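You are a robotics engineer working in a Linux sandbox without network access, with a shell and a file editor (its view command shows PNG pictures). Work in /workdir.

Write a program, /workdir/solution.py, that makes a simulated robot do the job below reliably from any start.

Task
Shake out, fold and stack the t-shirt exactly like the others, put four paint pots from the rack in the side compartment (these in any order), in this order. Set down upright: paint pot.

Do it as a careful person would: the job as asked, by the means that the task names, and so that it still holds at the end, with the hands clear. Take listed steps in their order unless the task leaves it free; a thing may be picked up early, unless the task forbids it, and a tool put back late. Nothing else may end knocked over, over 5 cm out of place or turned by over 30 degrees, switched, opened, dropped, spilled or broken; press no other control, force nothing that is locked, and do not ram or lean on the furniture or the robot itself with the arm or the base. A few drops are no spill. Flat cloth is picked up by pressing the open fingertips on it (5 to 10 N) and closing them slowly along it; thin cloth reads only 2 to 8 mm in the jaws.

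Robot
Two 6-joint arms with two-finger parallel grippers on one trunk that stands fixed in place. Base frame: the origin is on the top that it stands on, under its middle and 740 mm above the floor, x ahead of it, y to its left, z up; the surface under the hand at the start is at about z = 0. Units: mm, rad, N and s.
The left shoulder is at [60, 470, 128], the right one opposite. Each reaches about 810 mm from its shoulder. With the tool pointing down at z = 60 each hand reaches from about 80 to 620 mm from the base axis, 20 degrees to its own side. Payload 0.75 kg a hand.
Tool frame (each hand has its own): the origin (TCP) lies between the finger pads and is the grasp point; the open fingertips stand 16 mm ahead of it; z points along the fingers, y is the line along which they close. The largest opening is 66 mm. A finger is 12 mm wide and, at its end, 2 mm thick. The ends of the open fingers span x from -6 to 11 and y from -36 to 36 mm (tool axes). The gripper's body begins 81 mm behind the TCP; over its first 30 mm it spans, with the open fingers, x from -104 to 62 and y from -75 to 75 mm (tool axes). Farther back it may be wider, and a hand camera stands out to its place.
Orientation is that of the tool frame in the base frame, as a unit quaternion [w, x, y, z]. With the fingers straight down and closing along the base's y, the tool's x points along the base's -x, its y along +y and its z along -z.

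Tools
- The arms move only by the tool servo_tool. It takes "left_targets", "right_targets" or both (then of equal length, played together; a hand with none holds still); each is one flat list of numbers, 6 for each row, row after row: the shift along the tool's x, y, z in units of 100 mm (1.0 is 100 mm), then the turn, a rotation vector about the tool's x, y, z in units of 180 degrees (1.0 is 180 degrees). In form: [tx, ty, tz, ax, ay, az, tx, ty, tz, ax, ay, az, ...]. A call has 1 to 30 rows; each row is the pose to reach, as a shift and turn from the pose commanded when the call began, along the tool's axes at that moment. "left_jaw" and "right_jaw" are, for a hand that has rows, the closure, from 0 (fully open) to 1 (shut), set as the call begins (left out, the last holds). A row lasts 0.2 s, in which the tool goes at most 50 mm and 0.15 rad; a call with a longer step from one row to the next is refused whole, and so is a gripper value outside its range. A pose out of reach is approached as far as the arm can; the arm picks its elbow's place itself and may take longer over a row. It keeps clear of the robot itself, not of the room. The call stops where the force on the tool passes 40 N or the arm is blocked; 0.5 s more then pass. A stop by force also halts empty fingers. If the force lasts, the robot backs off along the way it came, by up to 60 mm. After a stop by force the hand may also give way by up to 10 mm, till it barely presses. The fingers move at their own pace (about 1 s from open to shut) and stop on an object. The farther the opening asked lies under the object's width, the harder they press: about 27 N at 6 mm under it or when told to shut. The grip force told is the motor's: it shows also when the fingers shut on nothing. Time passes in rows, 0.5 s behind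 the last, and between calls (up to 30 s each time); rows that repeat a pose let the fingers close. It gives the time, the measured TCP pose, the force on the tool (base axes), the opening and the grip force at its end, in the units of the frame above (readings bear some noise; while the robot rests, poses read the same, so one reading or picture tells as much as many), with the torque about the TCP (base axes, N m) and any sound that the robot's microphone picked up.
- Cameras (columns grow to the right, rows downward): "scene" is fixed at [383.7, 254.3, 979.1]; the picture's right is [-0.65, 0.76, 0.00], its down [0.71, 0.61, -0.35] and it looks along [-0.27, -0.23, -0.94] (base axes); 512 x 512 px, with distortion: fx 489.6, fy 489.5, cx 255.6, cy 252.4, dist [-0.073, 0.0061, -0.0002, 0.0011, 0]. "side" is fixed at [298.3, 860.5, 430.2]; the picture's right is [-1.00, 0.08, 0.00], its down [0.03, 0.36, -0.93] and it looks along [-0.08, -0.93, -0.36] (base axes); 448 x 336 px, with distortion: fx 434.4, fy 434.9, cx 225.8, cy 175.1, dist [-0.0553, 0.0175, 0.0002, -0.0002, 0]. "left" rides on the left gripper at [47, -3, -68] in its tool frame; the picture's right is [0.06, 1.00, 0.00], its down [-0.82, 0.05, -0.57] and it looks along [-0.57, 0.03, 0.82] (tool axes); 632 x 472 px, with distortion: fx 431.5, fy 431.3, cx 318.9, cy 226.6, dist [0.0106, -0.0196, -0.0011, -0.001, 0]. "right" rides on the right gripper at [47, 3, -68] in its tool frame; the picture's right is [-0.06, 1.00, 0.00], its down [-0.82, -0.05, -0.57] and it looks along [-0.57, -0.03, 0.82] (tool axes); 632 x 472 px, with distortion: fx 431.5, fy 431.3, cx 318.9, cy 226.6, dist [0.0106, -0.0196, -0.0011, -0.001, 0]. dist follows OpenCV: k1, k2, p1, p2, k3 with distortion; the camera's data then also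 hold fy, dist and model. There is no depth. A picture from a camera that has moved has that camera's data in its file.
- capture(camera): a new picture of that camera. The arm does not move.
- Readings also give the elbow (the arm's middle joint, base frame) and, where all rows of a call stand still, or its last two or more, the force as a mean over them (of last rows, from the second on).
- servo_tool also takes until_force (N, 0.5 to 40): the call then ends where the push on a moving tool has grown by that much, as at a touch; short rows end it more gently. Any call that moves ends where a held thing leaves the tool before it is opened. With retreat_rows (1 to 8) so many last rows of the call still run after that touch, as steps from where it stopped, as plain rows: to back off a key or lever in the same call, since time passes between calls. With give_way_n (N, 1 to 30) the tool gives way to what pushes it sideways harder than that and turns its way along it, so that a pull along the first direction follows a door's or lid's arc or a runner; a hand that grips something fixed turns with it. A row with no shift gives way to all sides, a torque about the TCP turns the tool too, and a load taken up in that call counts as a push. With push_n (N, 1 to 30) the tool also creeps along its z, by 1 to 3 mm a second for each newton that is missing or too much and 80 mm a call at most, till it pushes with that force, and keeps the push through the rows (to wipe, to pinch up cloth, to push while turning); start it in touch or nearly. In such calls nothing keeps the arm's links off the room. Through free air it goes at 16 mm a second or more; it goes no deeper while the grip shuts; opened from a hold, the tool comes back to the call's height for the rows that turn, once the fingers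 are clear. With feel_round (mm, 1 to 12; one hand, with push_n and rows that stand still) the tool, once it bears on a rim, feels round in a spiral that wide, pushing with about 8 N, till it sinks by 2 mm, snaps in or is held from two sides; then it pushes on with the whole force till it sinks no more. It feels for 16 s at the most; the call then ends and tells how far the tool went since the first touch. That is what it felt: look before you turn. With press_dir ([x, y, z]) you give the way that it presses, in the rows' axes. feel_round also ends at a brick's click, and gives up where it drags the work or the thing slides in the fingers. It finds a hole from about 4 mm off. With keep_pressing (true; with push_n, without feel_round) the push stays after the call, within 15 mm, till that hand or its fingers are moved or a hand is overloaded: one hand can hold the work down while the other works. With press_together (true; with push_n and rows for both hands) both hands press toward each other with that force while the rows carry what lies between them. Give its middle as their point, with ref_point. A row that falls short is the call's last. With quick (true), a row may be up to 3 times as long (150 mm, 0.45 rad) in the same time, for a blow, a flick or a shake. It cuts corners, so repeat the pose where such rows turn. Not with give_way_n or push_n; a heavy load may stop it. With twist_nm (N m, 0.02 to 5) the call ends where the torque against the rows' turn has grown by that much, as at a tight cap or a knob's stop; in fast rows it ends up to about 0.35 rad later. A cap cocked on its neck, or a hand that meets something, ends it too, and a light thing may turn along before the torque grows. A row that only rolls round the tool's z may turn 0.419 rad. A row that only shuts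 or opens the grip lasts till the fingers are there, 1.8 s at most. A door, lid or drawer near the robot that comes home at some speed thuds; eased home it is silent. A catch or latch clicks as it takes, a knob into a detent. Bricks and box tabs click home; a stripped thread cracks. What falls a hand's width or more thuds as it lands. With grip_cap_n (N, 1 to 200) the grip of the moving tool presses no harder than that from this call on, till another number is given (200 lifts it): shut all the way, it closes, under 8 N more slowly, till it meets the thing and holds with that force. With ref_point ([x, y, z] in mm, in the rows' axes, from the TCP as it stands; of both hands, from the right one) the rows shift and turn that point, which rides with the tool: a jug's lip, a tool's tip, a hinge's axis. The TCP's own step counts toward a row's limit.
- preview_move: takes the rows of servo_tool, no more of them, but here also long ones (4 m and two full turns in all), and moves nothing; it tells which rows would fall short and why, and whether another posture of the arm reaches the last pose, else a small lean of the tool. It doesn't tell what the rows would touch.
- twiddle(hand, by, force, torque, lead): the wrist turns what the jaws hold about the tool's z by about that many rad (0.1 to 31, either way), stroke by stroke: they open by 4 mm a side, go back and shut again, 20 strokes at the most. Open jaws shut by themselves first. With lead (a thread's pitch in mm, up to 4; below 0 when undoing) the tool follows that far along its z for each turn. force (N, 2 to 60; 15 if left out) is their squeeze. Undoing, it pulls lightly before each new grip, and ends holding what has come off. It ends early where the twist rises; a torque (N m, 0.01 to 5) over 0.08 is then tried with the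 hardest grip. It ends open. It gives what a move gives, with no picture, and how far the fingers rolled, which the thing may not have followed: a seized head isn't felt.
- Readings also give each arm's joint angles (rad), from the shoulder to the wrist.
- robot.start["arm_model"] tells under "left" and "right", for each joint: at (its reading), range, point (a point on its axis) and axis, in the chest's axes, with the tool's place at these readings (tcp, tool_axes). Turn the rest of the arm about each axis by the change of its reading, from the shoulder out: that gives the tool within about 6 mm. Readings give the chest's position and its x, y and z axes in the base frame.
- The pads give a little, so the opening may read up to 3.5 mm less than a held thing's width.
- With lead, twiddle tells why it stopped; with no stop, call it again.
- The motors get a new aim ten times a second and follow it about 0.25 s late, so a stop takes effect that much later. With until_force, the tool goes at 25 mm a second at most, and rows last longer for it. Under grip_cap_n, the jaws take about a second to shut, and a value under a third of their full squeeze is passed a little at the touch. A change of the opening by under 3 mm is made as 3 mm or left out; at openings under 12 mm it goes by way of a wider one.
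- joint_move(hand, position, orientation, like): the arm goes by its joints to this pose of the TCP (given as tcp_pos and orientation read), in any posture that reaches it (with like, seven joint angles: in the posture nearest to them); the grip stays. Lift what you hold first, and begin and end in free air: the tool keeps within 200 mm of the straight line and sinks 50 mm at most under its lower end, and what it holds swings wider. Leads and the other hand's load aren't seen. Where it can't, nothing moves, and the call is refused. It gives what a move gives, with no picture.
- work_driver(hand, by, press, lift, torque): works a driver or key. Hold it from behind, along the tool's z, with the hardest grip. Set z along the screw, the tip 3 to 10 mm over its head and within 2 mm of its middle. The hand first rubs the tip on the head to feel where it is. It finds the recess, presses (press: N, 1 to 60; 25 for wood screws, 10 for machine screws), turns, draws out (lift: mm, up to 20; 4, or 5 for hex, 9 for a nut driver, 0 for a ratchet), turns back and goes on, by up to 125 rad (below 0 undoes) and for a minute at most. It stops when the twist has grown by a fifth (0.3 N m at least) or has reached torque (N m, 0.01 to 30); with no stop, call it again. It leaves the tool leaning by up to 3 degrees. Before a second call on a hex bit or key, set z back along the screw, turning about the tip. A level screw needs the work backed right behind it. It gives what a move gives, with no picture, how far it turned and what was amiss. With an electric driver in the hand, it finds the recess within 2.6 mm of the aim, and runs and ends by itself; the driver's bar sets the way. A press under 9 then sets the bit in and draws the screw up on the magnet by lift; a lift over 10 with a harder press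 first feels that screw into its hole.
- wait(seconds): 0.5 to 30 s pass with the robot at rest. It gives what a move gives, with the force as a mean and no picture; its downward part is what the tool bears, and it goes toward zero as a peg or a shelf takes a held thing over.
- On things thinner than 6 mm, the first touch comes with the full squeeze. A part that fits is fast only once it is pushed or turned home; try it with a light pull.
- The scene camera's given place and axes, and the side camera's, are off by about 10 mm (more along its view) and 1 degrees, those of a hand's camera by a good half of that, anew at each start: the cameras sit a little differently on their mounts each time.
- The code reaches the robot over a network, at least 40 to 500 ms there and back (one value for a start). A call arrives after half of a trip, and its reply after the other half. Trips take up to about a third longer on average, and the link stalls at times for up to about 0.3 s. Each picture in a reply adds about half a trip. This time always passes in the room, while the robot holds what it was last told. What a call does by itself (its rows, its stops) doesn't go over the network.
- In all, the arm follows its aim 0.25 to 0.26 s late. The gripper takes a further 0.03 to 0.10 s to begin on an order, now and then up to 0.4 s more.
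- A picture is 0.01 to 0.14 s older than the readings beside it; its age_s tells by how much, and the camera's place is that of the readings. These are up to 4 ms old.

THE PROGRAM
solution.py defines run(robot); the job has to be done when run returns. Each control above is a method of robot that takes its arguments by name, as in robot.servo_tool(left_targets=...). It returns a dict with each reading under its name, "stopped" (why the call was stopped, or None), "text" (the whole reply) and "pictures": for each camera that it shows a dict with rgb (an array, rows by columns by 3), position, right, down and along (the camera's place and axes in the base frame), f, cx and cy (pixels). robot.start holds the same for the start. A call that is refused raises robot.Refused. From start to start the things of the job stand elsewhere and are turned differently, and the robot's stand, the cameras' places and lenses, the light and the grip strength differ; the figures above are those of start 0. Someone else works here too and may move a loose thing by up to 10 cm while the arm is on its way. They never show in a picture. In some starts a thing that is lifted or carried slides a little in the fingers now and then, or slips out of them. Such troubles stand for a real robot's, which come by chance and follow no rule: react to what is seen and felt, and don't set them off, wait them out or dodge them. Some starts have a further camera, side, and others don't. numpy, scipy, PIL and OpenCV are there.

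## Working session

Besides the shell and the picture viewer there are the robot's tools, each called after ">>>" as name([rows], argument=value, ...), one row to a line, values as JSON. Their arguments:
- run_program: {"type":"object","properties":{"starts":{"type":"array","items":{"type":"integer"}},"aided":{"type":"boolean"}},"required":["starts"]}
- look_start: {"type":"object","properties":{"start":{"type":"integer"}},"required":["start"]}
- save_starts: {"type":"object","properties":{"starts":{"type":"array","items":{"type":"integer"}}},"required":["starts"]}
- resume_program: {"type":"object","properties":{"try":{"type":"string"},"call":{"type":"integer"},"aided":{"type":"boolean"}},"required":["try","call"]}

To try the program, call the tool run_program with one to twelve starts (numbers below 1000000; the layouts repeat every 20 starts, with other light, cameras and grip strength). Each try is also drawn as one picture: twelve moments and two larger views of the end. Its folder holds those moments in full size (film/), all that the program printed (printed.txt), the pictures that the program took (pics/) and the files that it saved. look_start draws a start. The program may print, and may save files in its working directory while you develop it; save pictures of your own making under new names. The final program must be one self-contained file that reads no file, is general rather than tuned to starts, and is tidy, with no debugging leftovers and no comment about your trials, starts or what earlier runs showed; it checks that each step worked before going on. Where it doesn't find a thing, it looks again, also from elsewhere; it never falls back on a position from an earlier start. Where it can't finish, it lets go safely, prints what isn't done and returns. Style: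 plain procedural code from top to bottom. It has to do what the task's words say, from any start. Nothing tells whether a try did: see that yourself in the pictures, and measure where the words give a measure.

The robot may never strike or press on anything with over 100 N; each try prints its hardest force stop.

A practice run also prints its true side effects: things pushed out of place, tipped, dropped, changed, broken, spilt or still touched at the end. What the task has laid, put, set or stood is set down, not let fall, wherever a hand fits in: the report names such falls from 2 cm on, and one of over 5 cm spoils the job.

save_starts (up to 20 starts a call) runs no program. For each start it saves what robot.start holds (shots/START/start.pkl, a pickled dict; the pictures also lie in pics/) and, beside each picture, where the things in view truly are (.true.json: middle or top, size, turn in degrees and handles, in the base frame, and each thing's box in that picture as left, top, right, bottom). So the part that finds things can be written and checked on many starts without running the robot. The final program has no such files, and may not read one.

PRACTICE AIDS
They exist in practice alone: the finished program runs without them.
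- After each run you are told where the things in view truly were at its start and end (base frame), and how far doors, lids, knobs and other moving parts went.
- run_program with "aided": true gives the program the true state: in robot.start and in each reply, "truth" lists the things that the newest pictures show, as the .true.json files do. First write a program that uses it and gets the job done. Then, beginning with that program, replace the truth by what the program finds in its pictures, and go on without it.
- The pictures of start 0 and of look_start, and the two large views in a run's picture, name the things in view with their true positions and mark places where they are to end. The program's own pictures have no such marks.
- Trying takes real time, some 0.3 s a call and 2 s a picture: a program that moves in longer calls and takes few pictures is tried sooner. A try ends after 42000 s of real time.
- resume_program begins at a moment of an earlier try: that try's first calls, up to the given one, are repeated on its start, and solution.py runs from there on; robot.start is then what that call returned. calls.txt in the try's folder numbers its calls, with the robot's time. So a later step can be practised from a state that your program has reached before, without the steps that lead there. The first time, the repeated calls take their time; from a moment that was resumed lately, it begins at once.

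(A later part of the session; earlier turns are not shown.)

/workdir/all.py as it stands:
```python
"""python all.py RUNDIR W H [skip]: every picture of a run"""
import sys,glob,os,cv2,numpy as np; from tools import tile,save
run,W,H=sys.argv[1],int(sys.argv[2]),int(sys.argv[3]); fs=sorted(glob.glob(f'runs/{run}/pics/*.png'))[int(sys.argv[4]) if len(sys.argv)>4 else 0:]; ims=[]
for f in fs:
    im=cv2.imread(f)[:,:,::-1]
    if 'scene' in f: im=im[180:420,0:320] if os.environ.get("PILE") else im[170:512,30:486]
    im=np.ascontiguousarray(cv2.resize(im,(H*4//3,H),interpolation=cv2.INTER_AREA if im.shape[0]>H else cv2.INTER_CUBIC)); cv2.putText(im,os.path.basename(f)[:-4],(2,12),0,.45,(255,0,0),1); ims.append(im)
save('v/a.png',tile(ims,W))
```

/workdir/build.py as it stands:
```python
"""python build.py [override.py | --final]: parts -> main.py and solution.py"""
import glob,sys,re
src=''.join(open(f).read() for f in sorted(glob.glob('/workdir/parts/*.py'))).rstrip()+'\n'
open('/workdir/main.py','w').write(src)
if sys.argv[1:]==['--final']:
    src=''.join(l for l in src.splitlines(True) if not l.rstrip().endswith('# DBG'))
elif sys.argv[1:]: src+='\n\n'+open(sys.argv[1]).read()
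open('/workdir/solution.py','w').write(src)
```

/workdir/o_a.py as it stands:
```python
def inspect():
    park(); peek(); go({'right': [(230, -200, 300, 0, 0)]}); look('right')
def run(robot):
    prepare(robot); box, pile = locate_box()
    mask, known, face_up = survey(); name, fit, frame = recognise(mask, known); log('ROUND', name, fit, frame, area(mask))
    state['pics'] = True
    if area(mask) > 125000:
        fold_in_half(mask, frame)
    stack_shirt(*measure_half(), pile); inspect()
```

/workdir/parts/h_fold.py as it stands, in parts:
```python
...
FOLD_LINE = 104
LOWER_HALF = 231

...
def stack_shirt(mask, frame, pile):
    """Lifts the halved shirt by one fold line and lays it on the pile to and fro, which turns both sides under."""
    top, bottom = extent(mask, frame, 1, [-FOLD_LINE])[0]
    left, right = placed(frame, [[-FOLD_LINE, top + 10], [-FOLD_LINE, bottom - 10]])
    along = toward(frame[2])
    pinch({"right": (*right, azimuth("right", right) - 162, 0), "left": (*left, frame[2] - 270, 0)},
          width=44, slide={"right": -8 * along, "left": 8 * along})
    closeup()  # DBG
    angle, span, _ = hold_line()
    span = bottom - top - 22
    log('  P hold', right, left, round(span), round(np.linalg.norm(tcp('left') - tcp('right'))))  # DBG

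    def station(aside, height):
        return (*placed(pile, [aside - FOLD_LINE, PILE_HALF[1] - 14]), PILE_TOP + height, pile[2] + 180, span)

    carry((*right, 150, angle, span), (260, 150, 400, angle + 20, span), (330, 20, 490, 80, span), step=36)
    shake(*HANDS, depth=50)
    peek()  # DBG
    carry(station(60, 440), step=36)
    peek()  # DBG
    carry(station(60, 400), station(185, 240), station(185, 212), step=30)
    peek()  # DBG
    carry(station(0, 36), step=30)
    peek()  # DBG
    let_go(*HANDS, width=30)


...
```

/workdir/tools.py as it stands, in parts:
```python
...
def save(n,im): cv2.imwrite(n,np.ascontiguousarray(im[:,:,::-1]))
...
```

```bash
cd /workdir && cat parts/e_motion.py parts/f_cloth.py
```

```text
# ---------------------------------------------------------------- moving the arms
# A hand's goal is (x, y, z, yaw, lean, roll). It points down, tipped by lean toward its yaw and by roll
# to the right of that, and further outward if it has to be to reach.

PARK = {"left": (400, 660, 340, -106, 0, 0), "right": (280, -430, 280, 20, 0, 0)}
TILTS = np.arange(0, 130, 0.5)


def call(name, **arguments):
    robot = state["robot"]
    try:
        reply = getattr(robot, name)(**arguments)
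    except robot.Refused as refusal:
        for hand in HANDS:
            adopt_reading(hand)
        raise Setback(f"{name} was refused: {refusal}")
    state["reading"].update(reply)
    dbg.called(state, name, arguments, reply)  # DBG
    return reply


def look(camera):
    picture = call("capture", camera=camera)["pictures"][camera]
    return corrected(picture, state["scene_fix"]) if camera == "scene" else picture


def tcp(hand):
    return np.array(state["reading"][hand + "_tcp_pos"], float)


def tool_axes(hand):
    return Rotation.from_quat(np.roll(state["reading"][hand + "_orientation"], -1)).as_matrix()


def force(hand):
    return np.array(state["reading"][hand + "_contact_force"], float)


def opening(hand):
    return state["reading"][hand + "_gripper_width"]


def holds_cloth(hand):
    return 0.8 < opening(hand) < 22


def adopt_reading(hand):
    """Makes the measured pose the commanded one, as the robot itself does after a stop."""
    turn = tool_axes(hand)
    axis = np.cross(turn[:, 2], [0, 0, -1.0])
    upright = Rotation.from_rotvec(unit(axis) * np.arctan2(np.linalg.norm(axis), -turn[2, 2])).as_matrix() @ turn
    outward = azimuth(hand, tcp(hand))
    state["command"][hand] = (tcp(hand), turn)
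    state["goal"][hand] = np.r_[tcp(hand), outward + wrap(heading(-upright[:, 0]) - outward), 0, 0]


def tipped(tilts, angle):
    return Rotation.from_rotvec(np.radians(np.reshape(tilts, (-1, 1))) * np.r_[toward(angle - 90), 0]).as_matrix()


def pose(hand, goal):
    """The pose to command for a goal: raised by the arm's sag, with the least tilt that the arm needs."""
    place = goal[:3] + [0, 0, 21 * min(1, (radius(hand, goal) / 620) ** 2)]
    down = Rotation.from_euler("z", goal[3], degrees=True).as_matrix() @ np.diag([-1.0, 1, -1])
    inward = np.interp(radius(hand, goal), [150, 215], [17, 0])
    down = tipped(goal[5], goal[3] - 90)[0] @ tipped(goal[4], goal[3])[0] @ down
    turns = tipped(TILTS - inward, azimuth(hand, goal)) @ down
    wrist = place - 200 * turns[:, :, 2] - SHOULDER[hand]
    stretch, level = np.linalg.norm(wrist, axis=1), np.linalg.norm(wrist[:, :2], axis=1) + 1e-6
    rise = np.arctan2(wrist[:, 2], level) - np.arccos(np.clip(stretch / 606, 0, 1))
    forearm = np.c_[wrist[:, :2] * (np.cos(rise) / level)[:, None], np.sin(rise)]
    bend = np.degrees(np.arccos(np.clip((forearm * turns[:, :, 2]).sum(1), -1, 1)))
    excess = np.maximum(stretch - 590, bend - 118)
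    if excess.min() > 10: log('  !! out of reach', hand, np.round(goal), round(excess.min()))  # DBG
    return place, turns[np.argmax(excess <= max(0, excess.min() + 1))]


def play(paths, jaws=None, **options):
    """Sends lists of poses as rows; jaws are openings in mm."""
    for first in range(0, len(next(iter(paths.values()))), 30):
        arguments = dict(options)
        for hand, path in paths.items():
            origin, basis = state["command"][hand]
            rows = [np.r_[basis.T @ (place - origin) / 100, Rotation.from_matrix(basis.T @ turn).as_rotvec() / np.pi]
                    for place, turn in path[first:first + 30]]
            arguments[hand + "_targets"] = np.ravel(rows).tolist()
            state["command"][hand] = path[first:first + 30][-1]
            if jaws and hand in jaws:
                arguments[hand + "_jaw"] = 1 - jaws[hand] / 66
        reply = call("servo_tool", **arguments)
        if reply["stopped"] or "out of reach" in reply["text"]:
            for hand in paths:
                adopt_reading(hand)
            raise Setback(reply["stopped"] or "a pose was out of reach")


def between(first, second, share):
    swing = Rotation.from_matrix(first[1].T @ second[1]).as_rotvec()
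    return first[0] + (second[0] - first[0]) * share, first[1] @ Rotation.from_rotvec(swing * share).as_matrix()


def paced(paths, step):
    """The paths resampled together, so that no row shifts by more than step or turns too far."""
    cost = 1e-9
    for path in paths.values():
        places, turns = np.array([p for p, _ in path]), Rotation.from_matrix([t for _, t in path])
        cost = np.maximum(cost, np.linalg.norm(np.diff(places, axis=0), axis=1) / step)
        cost = np.maximum(cost, (turns[:-1].inv() * turns[1:]).magnitude() / 0.14)
    total = np.r_[0, np.cumsum(cost)]
    marks = np.interp(np.linspace(0, total[-1], int(np.ceil(total[-1])) + 1)[1:], total, np.arange(len(total)))
    indices = np.minimum(marks.astype(int), len(total) - 2)
    return {hand: [between(path[i], path[i + 1], mark - i) for mark, i in zip(marks, indices)]
            for hand, path in paths.items()}


def go(ways, jaws=None, step=48):
    """Moves the hands through equally many goals each; angles that are left out stay."""
    paths = {}
    for hand, way in ways.items():
        paths[hand] = [state["command"][hand]]
        for point in way:
            start = state["goal"][hand]
            end = np.r_[point, start[len(point):]]
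            place, turn = pose(hand, start)
            shift = paths[hand][-1][0] - place
            swing = Rotation.from_matrix(turn.T @ paths[hand][-1][1]).as_rotvec()
            for share in np.linspace(0, 1, 13)[1:]:
                place, turn = pose(hand, start + (end - start) * share)
                paths[hand].append((place + shift * (1 - share), turn @ Rotation.from_rotvec(swing * (1 - share)).as_matrix()))
            state["goal"][hand] = end
    play(paced(paths, step), jaws)


def grip(jaws, **options):
    play({hand: [state["command"][hand]] for hand in jaws}, jaws, **options)


def jump(hand, goal):
    """Goes by the joints, which also clears any offset that a stop has left in the command."""
    goal = state["goal"][hand] = np.array(goal, float)
    place, turn = state["command"][hand] = pose(hand, goal)
    like = list(state["reading"][hand + "_joint angles"])
    like[4], like[6] = 0.0, float(np.radians(goal[3] - azimuth(hand, goal)))
    orientation = np.roll(Rotation.from_matrix(turn).as_quat(), 1)
    if call("joint_move", hand=hand, position=place.tolist(), orientation=orientation.tolist(), like=like)["stopped"]:
        adopt_reading(hand)
        raise Setback(f"the {hand} arm was stopped")


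def park():
    if any(np.abs(state["goal"][hand] - PARK[hand]).max() > 1 or opening(hand) < 60 for hand in HANDS):
        go({hand: [PARK[hand]] for hand in HANDS}, jaws=dict.fromkeys(HANDS, 66))


def press(places):
    """From just above these TCP places, lowers each hand till it bears on what is below."""
    rest = {hand: min(force(hand)[2], 4) for hand in places}
    give = {hand: 0.15 + 3 * (radius(hand, place) / 1000) ** 2 for hand, place in places.items()}
    ways = {hand: [place - (tcp(hand) - state["goal"][hand][:3]) - [0, 0, 4 * give[hand] - 1]]
            for hand, place in places.items()}
    for _ in range(6):
        go(ways, step=20)
        push = {hand: force(hand)[2] - rest[hand] for hand in places}
        log('   press', *[(h, np.round(tcp(h) - places[h], 1).tolist(), round(push[h], 1)) for h in places])  # DBG
        ways = {hand: [state["goal"][hand][:3] - [0, 0, np.clip((7 - push[hand]) * give[hand], 2, 10)]]
                for hand in places if push[hand] < 4}
        if not ways:
            break


# ---------------------------------------------------------------- handling cloth

def survey():
    """Parks the hands and looks at the shirt on the table."""
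    park()
    mask, known, face_up = combine(look("scene"), look("left"))
    state["bare"] = known & ~mask
    return mask, known, face_up


def cloth_on_table():
    """The cells where the scene camera sees cloth beside the box just now."""
    scene = look("scene")
    return ndimage.binary_opening((from_above(scene, classify(scene)) > 0.5) & (GRID[..., 1] > 0), iterations=2)


def check_unmoved():
    """Makes sure that no cloth lies where the last survey saw none."""
    if "bare" in state:
        new = area(ndimage.binary_opening(state.pop("bare") & cloth_on_table(), iterations=4))
        log('   changed', new)  # DBG
        if new > 3000:
            raise Setback("the shirt has been moved")


def can_pinch(hand, points):
    distance = np.linalg.norm(points - SHOULDER[hand][:2], axis=-1)
    clear_of_mast = points[..., 0] > (52 if hand == "right" else -40)
    return (distance > 150) & (distance < 745) & (points[..., 0] < TABLE_EDGE - 22) & clear_of_mast


def reachable_spot(hand, mask, spot, tolerance=35):
    """The spot, or a place on the cloth near it if the hand cannot pinch there; None if there is none."""
    if can_pinch(hand, spot):
        return spot
    distance = np.linalg.norm(GRID - spot, axis=-1)
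    good = (CELL * ndimage.distance_transform_edt(mask) >= 10) & can_pinch(hand, GRID) & (distance < tolerance)
    return GRID[good][np.argmin(distance[good])] if good.any() else None


def inside_tip(mask, tip, inset=17):
    cells = GRID[mask]
    return tip + inset * unit(cells[np.linalg.norm(cells - tip, axis=1) < 45].mean(0) - tip)


def corner_spot(mask, frame, point, outward):
    """A place to pinch just inside the silhouette's corner, near a point of the shirt's frame."""
    cells = GRID[mask]
    distance = np.linalg.norm(cells - placed(frame, point), axis=1)
    cells = cells[distance < max(55, distance.min() + 25)]
    return inside_tip(mask, cells[np.argmax(local(frame, cells) @ outward)], 19)


def aimed(hand, spot, yaw=None):
    """A pinch at a spot; a hand that has to tilt far keeps its yaw outward, so that both fingers touch."""
    outward = azimuth(hand, spot)
    if yaw is None:
        return (*spot, outward, 0)
    freedom = np.interp(radius(hand, spot), [180, 220, 570, 650], [10, 90, 90, 0])
    return (*spot, outward + np.clip(wrap(yaw - outward, 180), -freedom, freedom), 0)


def pinch(spots, width=38, height=0.0, slide=None):
    """Presses the open fingertips on the cloth at each (x, y, yaw, lean) and closes them."""
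    places = {}
    for hand, (x, y, yaw, lean) in spots.items():
        turn = pose(hand, np.array([x, y, height + 18, yaw, lean, 0]))[1]
        places[hand] = np.array([x, y, height + 3 + 8 * abs(turn[2, 0])]) - turn @ [2.5, 0, 16]
    go({hand: [(*place[:2], max(state["goal"][hand][2], place[2] + 70), *spots[hand][2:]),
               place + [0, 0, 70], place + [0, 0, 22]] for hand, place in places.items()}, dict.fromkeys(spots, width))
    check_unmoved()
    for _ in range(2):
        press(places)
        if slide:
            go({hand: [state["goal"][hand][:3] + np.r_[slide[hand], 0]] for hand in places}, dict.fromkeys(places, 0), step=7)
        grip(dict.fromkeys(places, 0))
        places = {hand: place for hand, place in places.items() if not holds_cloth(hand)}
        if not places:
            return
        log('   MISSED', list(places))  # DBG
        go({hand: [place + [0, 0, 45]] for hand, place in places.items()})
        grip(dict.fromkeys(places, width + 14))
        go({hand: [place + [0, 0, 22]] for hand, place in places.items()})
    raise Setback("the fingers did not catch the cloth")


def check_held(*hands):
    if not all(holds_cloth(hand) for hand in hands):
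        raise Setback("the shirt slipped from the fingers")


def shake(*hands, depth=80):
    strokes = [depth, 0, depth, 0, 0]
    play({hand: [(state["command"][hand][0] - [0, 0, stroke], state["command"][hand][1]) for stroke in strokes]
          for hand in hands}, quick=True)
    check_held(*hands)


def let_go(*hands, brush=(0, 0), width=42):
    """Opens the hands and draws them back, after brushing the pinched tuft flat if asked to."""
    grip(dict.fromkeys(hands, width))
    ways = {}
    for hand in hands:
        place = state["goal"][hand][:3] + np.r_[brush, 0]
        back = place - 35 * state["command"][hand][1][:, 2]
        ways[hand] = [place, back + [0, 0, 15], back + [0, 0, 110]]
    go(ways)


def hold_line():
    """The heading, the distance and the downward slope from the right hand to the left one."""
    line = state["goal"]["left"][:3] - state["goal"]["right"][:3]
    span = np.linalg.norm(line)
    return 90 + wrap(heading(line) - 90), span, -np.degrees(np.arcsin(line[2] / span))


def carry(*stations, step=48):
    """Moves both hands as one. A station is the right hand's x, y, z and the hold line; its slope may be left out."""
    now = np.r_[state["goal"]["right"][:3], hold_line()]
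    spin = {hand: state["goal"][hand][3] - now[3] for hand in HANDS}
    ways = {hand: [] for hand in HANDS}
    for station in stations:
        station = np.r_[station, 0.0][:6]
        turning = np.abs(station - now)[[3, 5]].max()
        for x, y, z, angle, span, slope in np.linspace(now, station, 2 + int(turning / 15))[1:]:
            level, drop = span * toward(slope)
            for hand, place in (("right", (x, y, z)), ("left", (*([x, y] + level * toward(angle)), z - drop))):
                outward = azimuth(hand, place)
                ways[hand].append((*place, np.clip(spin[hand] + angle, outward - 166, outward + 166)))
        now = station
    go(ways, step=step)
    check_held(*HANDS)


HANG = {"left": (215, 130, 640, -20, 0), "right": (260, 130, 590, 60, 0)}
TRAIL = {"left": [(215, 130, 560), (330, 670, 45)], "right": [(270, 165, 480), (290, 215, 50)]}


def withdraw(hand):
    """Opens a hand, lifts it and parks it."""
    x, y, z = state["goal"][hand][:3]
    grip({hand: 50})
    if z < 170:
        back = np.array([x, y]) - 40 * toward(azimuth(hand, (x, y))) * (radius(hand, (x, y)) > 600)
        go({hand: [(*back, z + 110)]})
    go({hand: [PARK[hand]]})
    jump(hand, PARK[hand])


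def recover():
    """After a setback: lays down on the free table whatever cloth is still held, and parks both hands."""
    for _ in range(4):
        try:
            holders = [hand for hand in HANDS if holds_cloth(hand)]
            aloft = [hand for hand in holders if tcp(hand)[2] > 75 or tcp(hand)[1] < 50]
            keeper = aloft[0] if aloft else None
            for hand in HANDS:
                if hand != keeper:
                    withdraw(hand)
            if keeper:
                x, y, z = state["goal"][keeper][:3]
                inward = SHOULDER[keeper][:2] + toward(azimuth(keeper, (x, y))) * np.clip(radius(keeper, (x, y)), 300, 600)
                go({keeper: [(*inward, max(z, 600)), HANG[keeper], *TRAIL[keeper]]})
                withdraw(keeper)
            return
        except Setback as setback:
            log('  RECOVER', setback)  # DBG
            continue
```

>>> resume_program(try="011_start8", call=68, aided=true)

```text
start 8: the program ran to its end; ended at 220 s after 51 calls; force stops 0; side effects: none; picture: runs/024_start8/film.png
truly, at the start (base frame, mm): teal t-shirt middle [314.0, 337.0, 30.0], its own corners (two of the hem, then the upper outer ends) [[234.0, 328.0, 2.0], [314.0, 307.0, 5.0], [334.0, 253.0, 1.0], [230.0, 400.0, 1.0]], the middle of its top edge [414.0, 350.0, 9.0], 17% lying open; paint pot middle [137.0, -183.0, 30.0], turned 83.0 degrees; side compartment top [370.0, -28.0, 4.0], turned 89.0 degrees; paint pot middle [144.0, -124.0, 30.0], turned 83.0 degrees; paint pot middle [151.0, -64.0, 30.0], turned 83.0 degrees; paint pot middle [158.0, -4.0, 30.0], turned 83.0 degrees; folded t-shirt middle [370.0, -200.0, 35.0], turned 89.0 degrees; gift box middle [367.0, -154.0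, 15.0], turned 89.0 degrees; folded t-shirt middle [364.0, -201.0, 14.0], turned 88.0 degrees; rack middle [147.0, -94.0, 5.0], turned 83.0 degrees
truly, at the end (base frame, mm): teal t-shirt middle [403.0, -199.0, 52.0], its own corners (two of the hem, then the upper outer ends) [[475.0, -130.0, 47.0], [524.0, -245.0, 1.0], [353.0, -194.0, 48.0], [288.0, -239.0, 46.0]], the middle of its top edge [241.0, -155.0, 35.0], 41% lying open; paint pot middle [137.0, -183.0, 30.0], turned 83.0 degrees; side compartment top [370.0, -28.0, 4.0], turned 89.0 degrees; paint pot middle [144.0, -124.0, 30.0], turned 83.0 degrees; paint pot middle [151.0, -64.0, 30.0], turned 83.0 degrees; paint pot middle [158.0, -4.0, 30.0], turned 83.0 degrees; rack middle [147.0, -94.0, 5.0], turned 83.0 degrees; gift box middle [367.0, -154.0, 15.0], turned 89.0 degrees
```

```bash
cd /workdir && cut -c1-200 runs/024_start8/log.txt | tail -80; python all.py 024_start8 4 330 4
```

```text
#1[1s] joint t=139.4  | l [401 660 341] e=[1 0 1] F=[-3 -2 -3] w=65.8 | r [ 279 -429  281] e=[0 0 0] F=[5 2 4] w=65.8
#2[0s] joint t=140.3  | l [401 661 341] e=[1 1 1] F=[-2 -2 -2] w=65.8 | r [ 280 -429  281] e=[0 1 1] F=[3 0 2] w=65.8
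#3 cap scene TRUE [[188, 486, 2], [161, 159, 3], [527, 64, 12], [483, 584, 1]] [466, 315, 2] 0.78 33.0
BOX [ 370.3 -151.9   -1.3] pile [ 375.3 -203.    -3. ] wall 19.03
#4 cap scene TRUE [[188, 486, 2], [161, 159, 3], [527, 64, 12], [483, 584, 1]] [466, 315, 2] 0.78 33.0
#5 cap left TRUE [[188, 486, 2], [161, 159, 3], [527, 64, 12], [483, 584, 1]] [466, 315, 2] 0.78 33.0
   fits {'flat': 0.81, 'by the sleeves': 0.89, 'by sleeve +1': 0.72, 'by sleeve -1': 0.73}
ROUND by the sleeves 0.89 [635.  345.2 184.3] 142436.0
  F hold [635.6 336.5 183. ] [393.  165.8] [376.4 482.2] 718
#6[4s] servo t=147.5  | l [374 482  48] e=[-2  2  7] F=[1 1 3] w=31.7 | r [387 152  51] e=[-2 -7  7] F=[ -7 -11   2] w=31.7
#7 cap scene TRUE [[188, 486, 2], [161, 159, 3], [527, 64, 12], [483, 584, 1]] [466, 315, 2] 0.78 33.0
   changed 0.0
#8[3s] servo t=148.9  | l [378 480  18] e=[-1  2  7] F=[0 1 9] w=31.9 | r [390 157  17] e=[-1 -8  8] F=[ -9 -17   2] w=31.7
   press ('right', [0.8, -1.3, -4.8], 0.2) ('left', [1.2, -0.1, -0.6], 5.7)
#9[6s] servo t=149.8  | l [378 480  18] e=[-1  2  7] F=[1 1 8] w=31.9 | r [392 161  17] e=[ 1 -4 18] F=[ -6 -14   6] w=31.7
   press ('right', [3.0, 2.6, -5.4], 4.5) ('left', [1.2, -0.1, -0.8], 5.1)
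#10[51s] servo t=155.5  | l [378 479  18] e=[-1  2  7] F=[-1  0  7] w=4.2 | r [389 164  16] e=[-1 -1 17] F=[-1 -4  5] w=2.9
#11[23s] servo t=158.4  | l [484 436 331] e=[0 2 1] F=[-14   1 -10] w=3.5 | r [452 124 318] e=[  2   9 -12] F=[ 8 12  2] w=2.9
#12[9s] servo t=160.1  | l [487 435 329] e=[ 3  1 -1] F=[-15   2 -12] w=3.5 | r [449 118 330] e=[-1  3  0] F=[ -9 -13  -7] w=2.9
#13 cap scene TRUE [[458, 449, 108], [399, 152, 109], [444, 138, 154], [483, 469, 141]] [482, 266, 74] 0.13 333.0
#15[16s] servo t=163.0  | l [636 381 194] e=[2 2 9] F=[-8  1 -1] w=3.5 | r [611  60 194] e=[-1  2  9] F=[-4 -5  1] w=2.9
#16 cap scene TRUE [[617, 392, -27], [571, 97, -29], [613, 78, 17], [643, 416, 9]] [647, 213, -60] 0.14 196.0
#18[51s] servo t=167.2  | l [242 458  32] e=[3 0 0] F=[3 0 2] w=3.3 | r [204 136  45] e=[-1 -2 13] F=[-2 -8  0] w=2.9
#19[15s] servo t=168.5  | l [241 458  32] e=[2 1 0] F=[ 0 -1  3] w=32.3 | r [203 135  43] e=[-2 -3 11] F=[ -4 -15   0] w=31.9
#20[6s] servo t=170.1  | l [241 457 168] e=[-3  0 -8] F=[-1  0 -5] w=32.3 | r [202 130 169] e=[-1  0 -7] F=[ 3 17  1] w=31.9
#21[2s] servo t=173.4  | l [401 658 341] e=[ 1 -2  1] F=[-10  -6 -10] w=66.0 | r [ 279 -430  277] e=[-1  0 -3] F=[4 2 2] w=65.8
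#22 cap scene TRUE [[429, 445, 2], [393, 114, 2], [346, 124, 11], [408, 470, 1]] [449, 257, 2] 0.5 26.0
#23 cap left TRUE [[429, 445, 2], [393, 114, 2], [346, 124, 11], [408, 470, 1]] [449, 257, 2] 0.5 26.0
  half [202.5 297.8 172.9] True [-174.   175.  -190.3  198.6 -203.   228.4 -180.9  186. ] [-215.6    1.7 -235.9    0.  -256.7   -0.2 -249.8    0.  -259.2   -0.4 -232.9   -0.2 -215.    -1.4]
#24[3s] servo t=179.5  | l [413 165  47] e=[-1  1  6] F=[ 0 -1  2] w=44.0 | r [197 180  50] e=[-2 -3  8] F=[ -4 -20   0] w=43.8
#25 cap scene TRUE [[429, 445, 2], [393, 114, 2], [346, 124, 11], [408, 470, 1]] [449, 257, 2] 0.5 26.0
   changed 0.0
#26[4s] servo t=181.0  | l [414 164  19] e=[-1  2  8] F=[ 0 -3  6] w=44.0 | r [197 184  18] e=[-3 -2 11] F=[ -4 -17   1] w=44.0
   press ('right', [-1.3, 0.8, -2.1], 2.2) ('left', [0.2, 0.5, 0.1], 3.4)
#27[13s] servo t=181.9  | l [414 164  19] e=[ 0  1 11] F=[0 0 9] w=44.2 | r [197 185  17] e=[-3 -2 18] F=[ -5 -20   5] w=43.8
   press ('right', [-1.1, 1.2, -2.4], 6.1) ('left', [0.5, 0.2, -0.3], 6.7)
#28[14s] servo t=183.0  | l [408 162  18] e=[ 2 -2 10] F=[ 6 -6  9] w=2.9 | r [213 186  16] e=[ 5  0 17] F=[2 8 4] w=3.3
#29[11s] servo t=183.9  | l [408 162  18] e=[ 2 -2 10] F=[ 6 -6  9] w=2.9 | r [213 186  16] e=[ 5  0 17] F=[2 2 4] w=3.3
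#30 cap left TRUE [[431, 442, 2], [400, 112, 2], [353, 125, 9], [408, 470, 1]] [447, 251, 2] 0.48 26.0
#31 cap right TRUE [[431, 442, 2], [400, 112, 2], [353, 125, 9], [408, 470, 1]] [447, 251, 2] 0.48 26.0
  P hold [199.5 193.4] [413.7 166.5] 214 196
#32[44s] servo t=189.8  | l [374 227 485] e=[ 7 -3 -5] F=[ 3 -1 -1] w=2.4 | r [335  34 480] e=[  5  14 -10] F=[ 1  4 -2] w=2.9
#33[14s] servo t=191.6  | l [368 230 492] e=[ 1 -1  2] F=[ -6   7 -16] w=2.4 | r [333  27 490] e=[3 7 0] F=[ -7 -12 -14] w=2.9
#34 cap scene TRUE [[383, 62, 147], [357, 7, 275], [378, 145, 362], [329, 158, 124]] [358, 247, 396] 0.12 508.0
#36[27s] servo t=196.2  | l [ 280 -154  489] e=[12 -2  4] F=[-1 12 -7] w=2.4 | r [ 483 -147  484] e=[ 1 11 -1] F=[-1  0 -2] w=3.1
#37 cap scene TRUE [[533, -107, 138], [543, -195, 298], [377, -150, 345], [299, -219, 159]] [251, -159, 436] 0.15 511.0
#39[20s] servo t=199.7  | l [ 268 -276  264] e=[3 2 7] F=[-2  6  1] w=2.4 | r [ 482 -279  255] e=[ 3  3 -2] F=[14  7  6] w=2.6
#40 cap scene TRUE [[472, -133, 51], [547, -270, 31], [351, -284, 109], [289, -238, 47]] [243, -272, 217] 0.18 288.0
#42[34s] servo t=203.2  | l [272 -93  95] e=[ 2  0 14] F=[0 1 1] w=2.2 | r [ 480 -103   87] e=[-3 -5  6] F=[-14 -13  -1] w=2.6
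#43 cap scene TRUE [[475, -130, 47], [525, -243, 1], [353, -194, 49], [288, -239, 47]] [239, -154, 42] 0.39 99.0
#45[65s] servo t=209.8  | l [270 -91  90] e=[1 2 9] F=[-4 11  0] w=30.4 | r [ 480 -102   87] e=[-3 -5  6] F=[2 2 1] w=29.7
#46[14s] servo t=211.4  | l [270 -88 213] e=[  2  -1 -12] F=[-1  0 -4] w=30.4 | r [ 486 -100  218] e=[ 2 -2 -8] F=[ 5  3 -2] w=29.7
#47[3s] servo t=217.4  | l [402 659 340] e=[ 2 -1  0] F=[-10  -6 -11] w=66.0 | r [ 282 -428  279] e=[ 2  2 -1] F=[4 3 4] w=65.8
#48 cap scene TRUE [[475, -130, 47], [524, -245, 1], [353, -194, 48], [288, -239, 46]] [241, -155, 35] 0.41 92.0
#50[1s] servo t=219.6  | l [402 659 341] e=[ 2 -1  1] F=[ -9  -5 -10] w=66.0 | r [ 230 -202  294] e=[ 0 -2 -6] F=[-2 -6 -6] w=65.8
#51 cap right TRUE [[475, -130, 47], [524, -245, 1], [353, -194, 48], [288, -239, 46]] [241, -155, 35] 0.41 92.0
```

View /workdir/v/a.png

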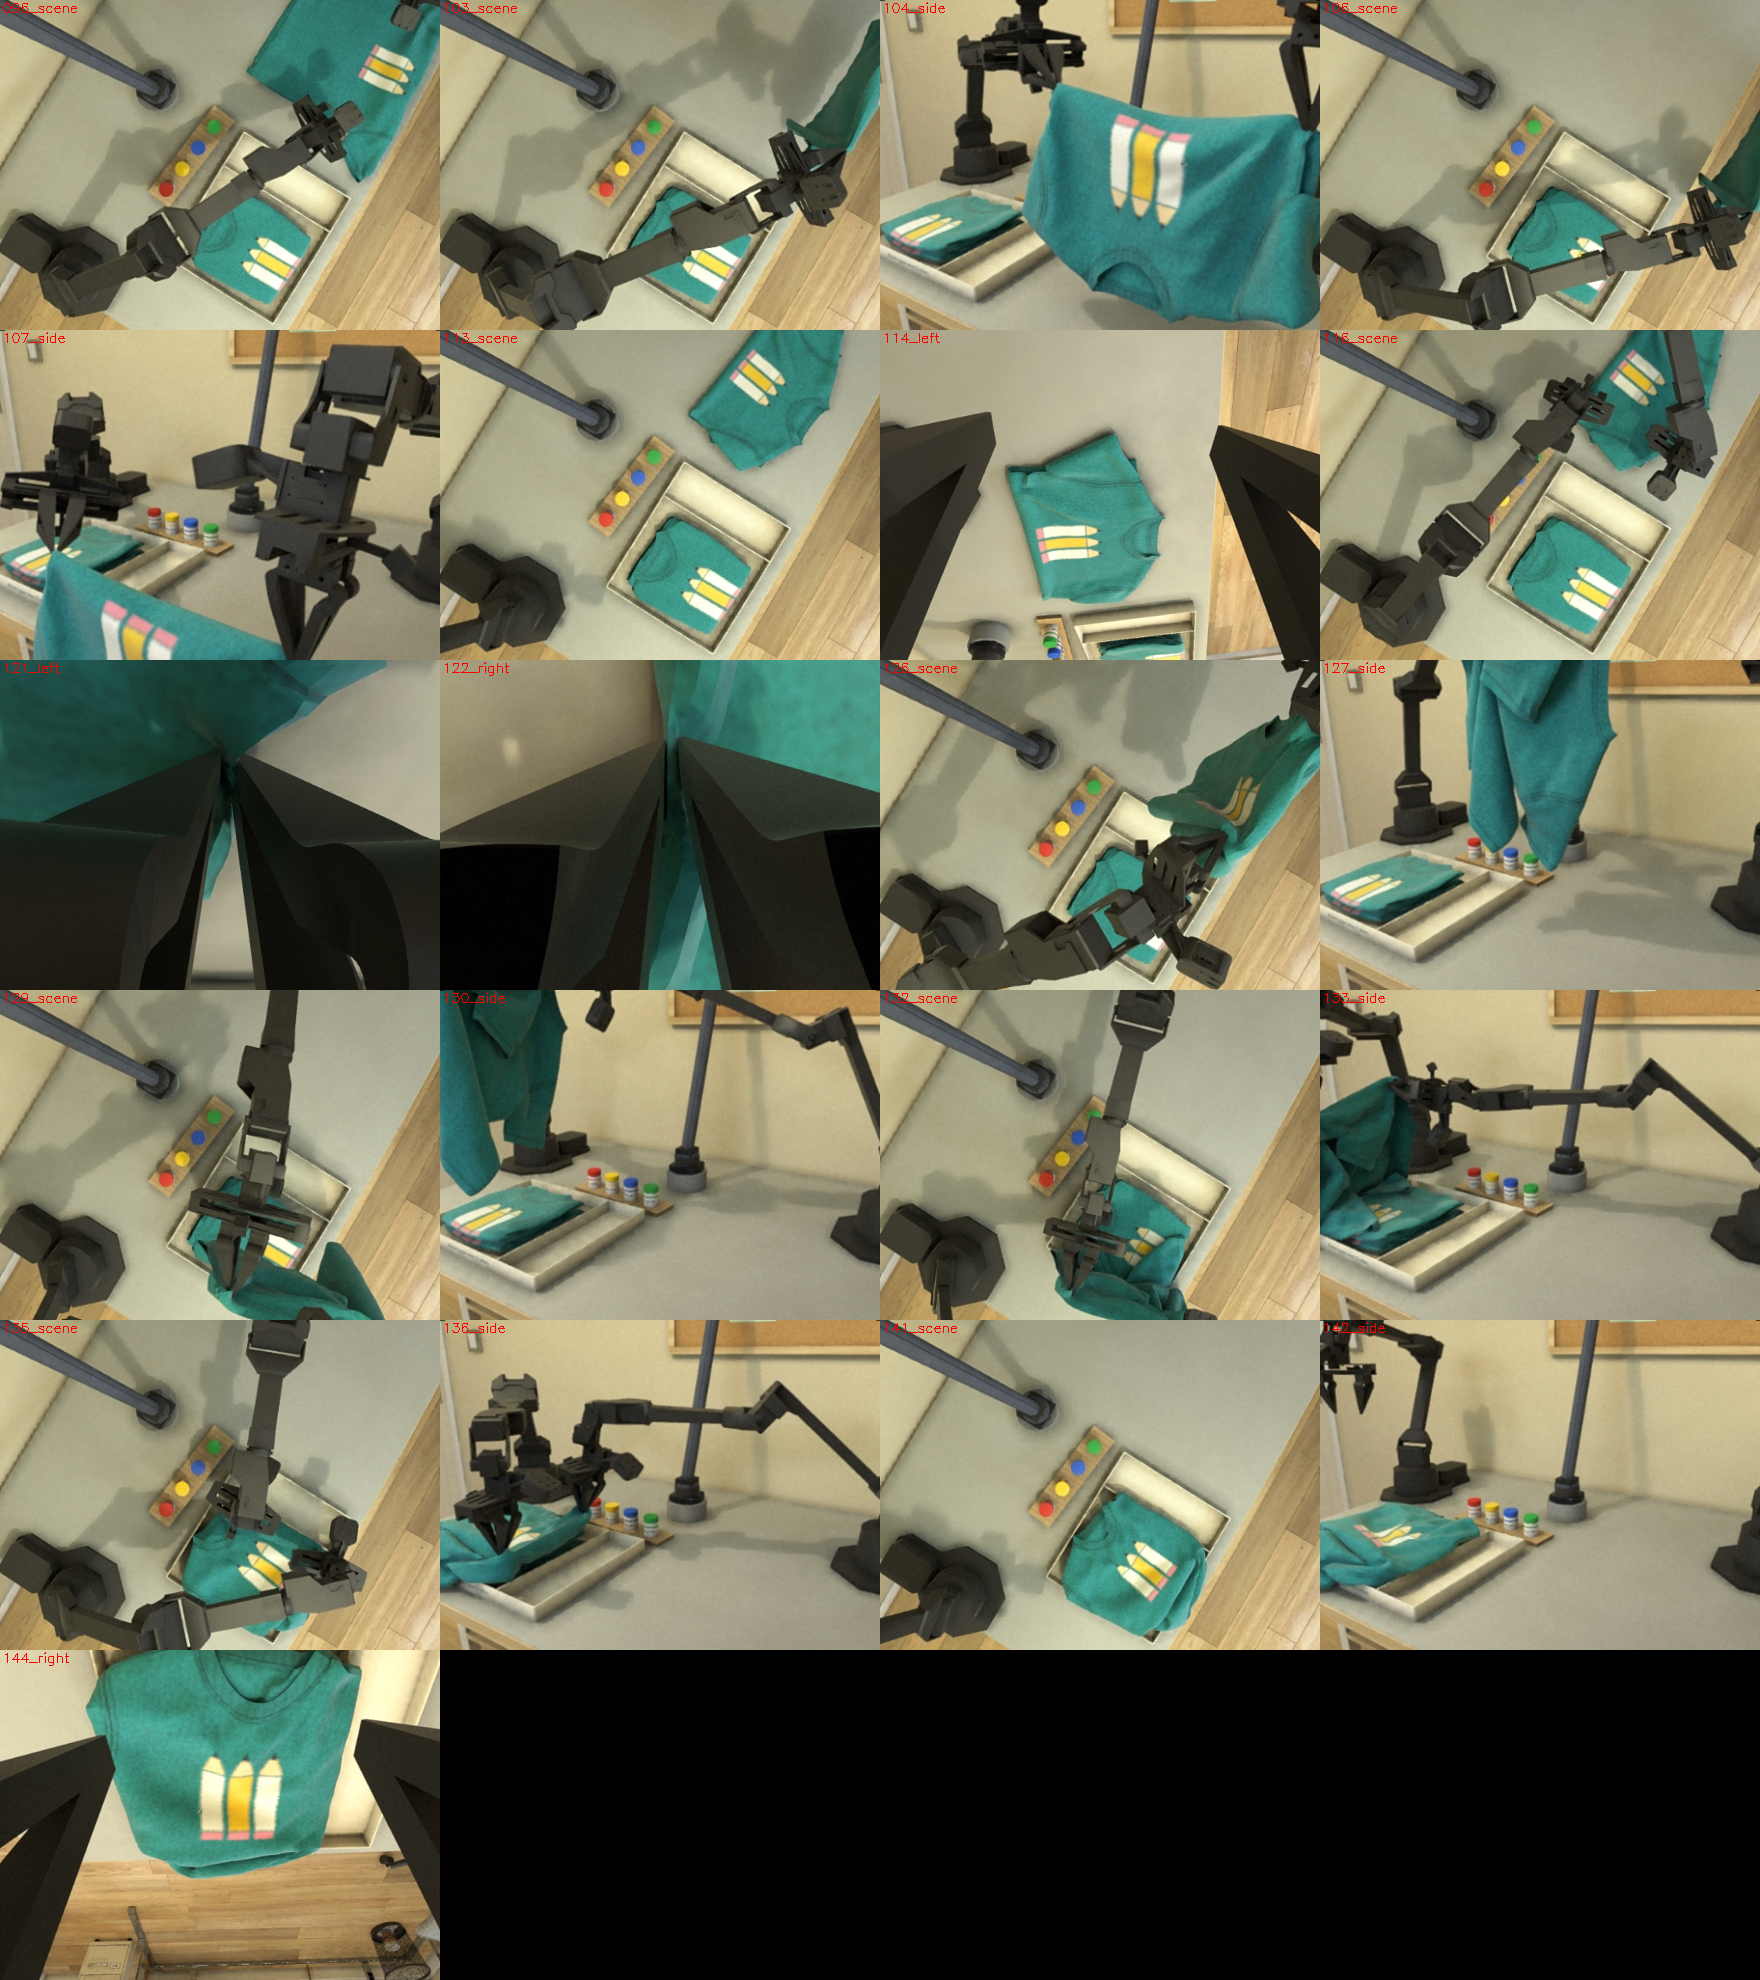

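```bash
cd /workdir && ls runs/024_start8/pics | tail -50 | head -60; python - <<'E'
from PIL import Image
import glob
a=Image.open(glob.glob('runs/024_start8/pics/114_left.png')[0]).crop((130,110,480,420)).resize((875,775),Image.LANCZOS)
b=Image.open('runs/024_start8/pics/141_scene.png').crop((240,200,512,512)).resize((676,775),Image.LANCZOS)
im=Image.new('RGB',(1551,775)); im.paste(a,(0,0)); im.paste(b,(875,0)); im.save('v/b.png')
E
```

```text
089_left.json
089_left.png
092_scene.json
092_scene.png
093_scene.json
093_scene.png
094_left.json
094_left.png
096_scene.json
096_scene.png
103_scene.json
103_scene.png
104_side.json
104_side.png
106_scene.json
106_scene.png
107_side.json
107_side.png
113_scene.json
113_scene.png
114_left.json
114_left.png
116_scene.json
116_scene.png
121_left.json
121_left.png
122_right.json
122_right.png
126_scene.json
126_scene.png
127_side.json
127_side.png
129_scene.json
129_scene.png
130_side.json
130_side.png
132_scene.json
132_scene.png
133_side.json
133_side.png
135_scene.json
135_scene.png
136_side.json
136_side.png
141_scene.json
141_scene.png
142_side.json
142_side.png
144_right.json
144_right.png
```

View /workdir/v/b.png

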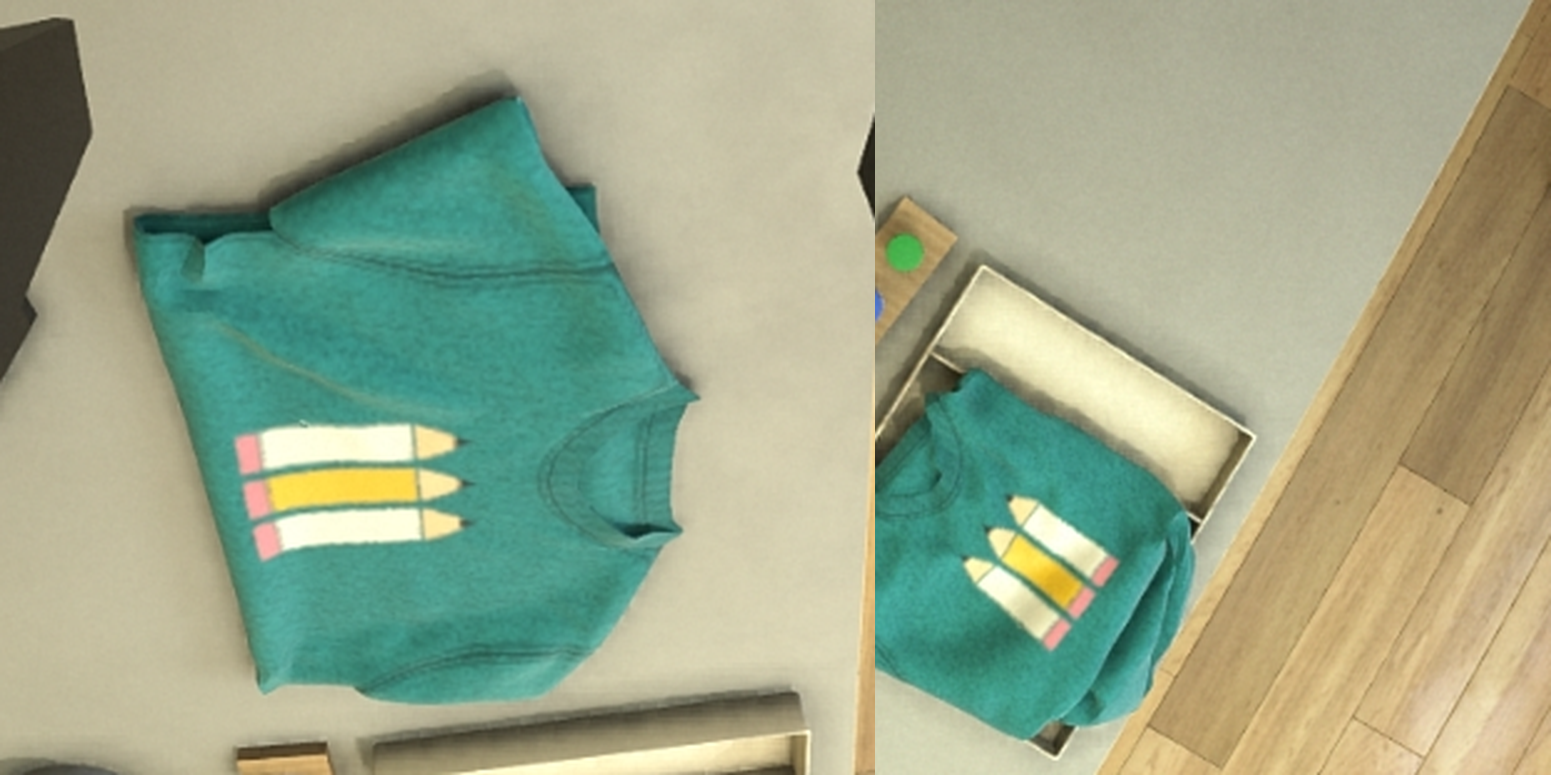

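```bash
cd /workdir && python - <<'E'
import re
p='parts/h_fold.py'; s=open(p).read()
s=s.replace("LOWER_HALF = 231","LOWER_HALF = 257")
s=s.replace("[[-FOLD_LINE, top + 10], [-FOLD_LINE, bottom - 10]]","[[-FOLD_LINE, top + 20], [-FOLD_LINE, bottom - 14]]")
s=s.replace("width=44, slide=","width=54, slide=")
s=s.replace("span = bottom - top - 22","span = bottom - top - 36")
s=s.replace("PILE_HALF[1] - 14]","span / 2 + 5]")
open(p,'w').write(s)
E
cat dbg.py; cat parts/a_head.py; sed -n 1,60p parts/d_box.py; python build.py o_a.py
```

```text
"""development logging only"""
import numpy as np, json, os, time, pickle
np.set_printoptions(precision=1,suppress=True,linewidth=200,legacy='1.25')
_LOG=open('log.txt','a'); N=[0]; T=[time.time()]
def log(*a): _LOG.write(' '.join(str(np.round(x,2)) if isinstance(x,float) else str(x) for x in a)+'\n'); _LOG.flush()
def startno(): return int(os.getcwd().split('start')[-1].split('_')[0])
def runno(): return int(os.path.basename(os.getcwd()).split('_')[0])
def called(state,name,arguments,r):
    N[0]+=1; dt=time.time()-T[0]; T[0]=time.time()
    if name=='capture':
        c=arguments['camera']; t=[x for x in r.get('truth') or [] if 'own_corners' in x]
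        log(f'#{N[0]} cap',c,*[f"TRUE {np.int32(x['own_corners']).tolist()} {np.int32(x['neck']).tolist()} {x['lies_open']} {x['top_z']}" for x in t])
        with open('truth.jsonl','a') as f: f.write(json.dumps([c,r.get('truth'),N[0]])+'\n')
        return
    s=f"#{N[0]}[{dt:.0f}s] {name[:5]} t={r['clock']:.1f} {(r['stopped'] or '')[:90]}"
    for h in('left','right'):
        p=np.array(r[h+'_tcp_pos']); s+=f" | {h[0]} {np.round(p).astype(int)} e={np.round(p-state['goal'][h][:3]).astype(int)} F={np.int32(r[h+'_contact_force'])} w={r[h+'_gripper_width']}"
    log(s)
    with open('text.txt','a') as f: f.write(f'#{N[0]} '+r['text']+'\n')
def first_scene(robot):
    if robot.start['clock']==0: return robot.start['pictures']['scene']
    return pickle.load(open(f'/workdir/shots/{startno()}/start.pkl','rb'))['pictures']['scene']
"""Shake out, fold and stack the t-shirt, then put the four paint pots in the side compartment.

Lengths are in mm in the base frame, headings in degrees from +x toward +y.
"""
import cv2
import numpy as np
from scipy import ndimage
from scipy.optimize import least_squares
from scipy.spatial.transform import Rotation
import sys; sys.path.insert(0, '/workdir'); import dbg; from dbg import log  # DBG

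HANDS = ("left", "right")
SHOULDER = {"left": np.array([60.0, 470, 128]), "right": np.array([60.0, -470, 128])}
TABLE_EDGE = 560

state = {"reading": {}, "command": {}, "goal": {}}


class Setback(Exception):
    """A step did not go as planned."""


# ---------------------------------------------------------------- plane geometry

def unit(vector):
    return vector / max(np.linalg.norm(vector), 1e-9)


def heading(vector):
    return np.degrees(np.arctan2(vector[1], vector[0]))


def toward(angle):
    return np.array([np.cos(np.radians(angle)), np.sin(np.radians(angle))])


def wrap(angle, period=360):
    return (angle + period / 2) % period - period / 2


def azimuth(hand, point):
    return heading(np.asarray(point)[:2] - SHOULDER[hand][:2])


def radius(hand, point):
    return np.linalg.norm(np.asarray(point)[:2] - SHOULDER[hand][:2])


def axes(angle):
    """Rows: the direction across a heading (to its right) and the direction along it."""
    return np.array([toward(angle - 90), toward(angle)])


def placed(frame, points):
    """Base-frame places of (across, along) points of a frame (x, y, heading)."""
    return frame[:2] + np.asarray(points, float) @ axes(frame[2])


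def local(frame, points):
    return (points - frame[:2]) @ axes(frame[2]).T


# ---------------------------------------------------------------- seeing the pile, the box and the pots

PILE_HALF, PILE_IN_BOX, PILE_TOP = np.array([107.5, 122.0]), np.array([47.0, 4.0]), 45.0
BOX_HALF, BOX_RIM, DIVIDER = np.array([171.0, 146.0]), 30.0, -79.5
POT_RADIUS, POT_HEIGHT = 16.5, 48.0
LID_HUES = {"green": (128, 28), "blue": (228, 22), "yellow": (54, 12), "red": (0, 15)}
CORNERS = np.array([[1, 1], [1, -1], [-1, -1], [-1, 1]])


def find_pile(scene):
    """The pile's frame: its middle, heading from the collar toward the fold. None if it is hidden."""
    cloth = sample(scene, is_cloth(scene["rgb"]) * 1.0, at_height(GRID, 30.0), outside=0.0) > 0.5
    cloth &= GRID[..., 1] < 30
    cloth = largest(ndimage.binary_opening(ndimage.binary_closing(cloth, iterations=2), iterations=2))
    if area(cloth) < 25000:
        return None
    middle, size, angle = cv2.minAreaRect(GRID[cloth].astype(np.float32))
    if not all(195 < side < 290 for side in size):
        return None
    sides = traced(PILE_HALF * CORNERS)
    sides = sides[np.min(np.abs(sides) - PILE_HALF, axis=1) < -25]
    return refine(cloth, np.ones_like(cloth), sides, np.r_[middle, wrap(angle, 90)])


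def rim_score(camera):
    """A function that tells how well a frame of the box lies on its bright rim and divider."""
    steps = np.linspace(-0.9, 0.9, 25)
    lines = [(np.c_[across + 0 * steps, BOX_HALF[1] * steps], [1, 0]) for across in (-BOX_HALF[0], DIVIDER, BOX_HALF[0])]
    lines += [(np.c_[BOX_HALF[0] * steps, along + 0 * steps], [0, 1]) for along in (-BOX_HALF[1], BOX_HALF[1])]
    points = np.vstack([line for line, _ in lines])
    normals = np.repeat([normal for _, normal in lines], len(steps), axis=0)
    light = np.log(camera["rgb"].mean(2) + 10)

    def score(frame):
        before, on, after = (sample(camera, light, at_height(placed(frame, points + k * normals), BOX_RIM))
                             for k in (-4, 0, 4))
        return np.nan_to_num(np.clip(on - np.maximum(before, after), -0.05, 0.15)).mean()

    return score


def find_box(scene, pile):
    """The frame of the box round the pile; its side compartment lies at negative across."""
    def near_pile(x, y, angle):
        return np.r_[placed(np.r_[pile[:2] + [x, y], angle], -PILE_IN_BOX), angle]

    score, shifts = rim_score(scene), np.arange(-10, 11, 2)
    return max((near_pile(x, y, pile[2] + turn) for x in shifts for y in shifts for turn in np.arange(-8, 8.1, 0.75)),
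               key=score)


def lid_mask(camera, colour):
    """The pixels that have this lid's colour, once the pale things in view are made grey."""
    rgb = camera["rgb"].astype(np.float32)
    pale = np.median(rgb[(rgb.min(2) > 0.7 * rgb.max(2)) & (rgb.max(2) > 80)], axis=0)
    hue, saturation, value = np.moveaxis(cv2.cvtColor(rgb / pale, cv2.COLOR_RGB2HSV), -1, 0)
    middle, spread = LID_HUES[colour]
    return (np.abs(wrap(hue - middle)) < spread) & (saturation > 0.33) & (value > 0.25)
```

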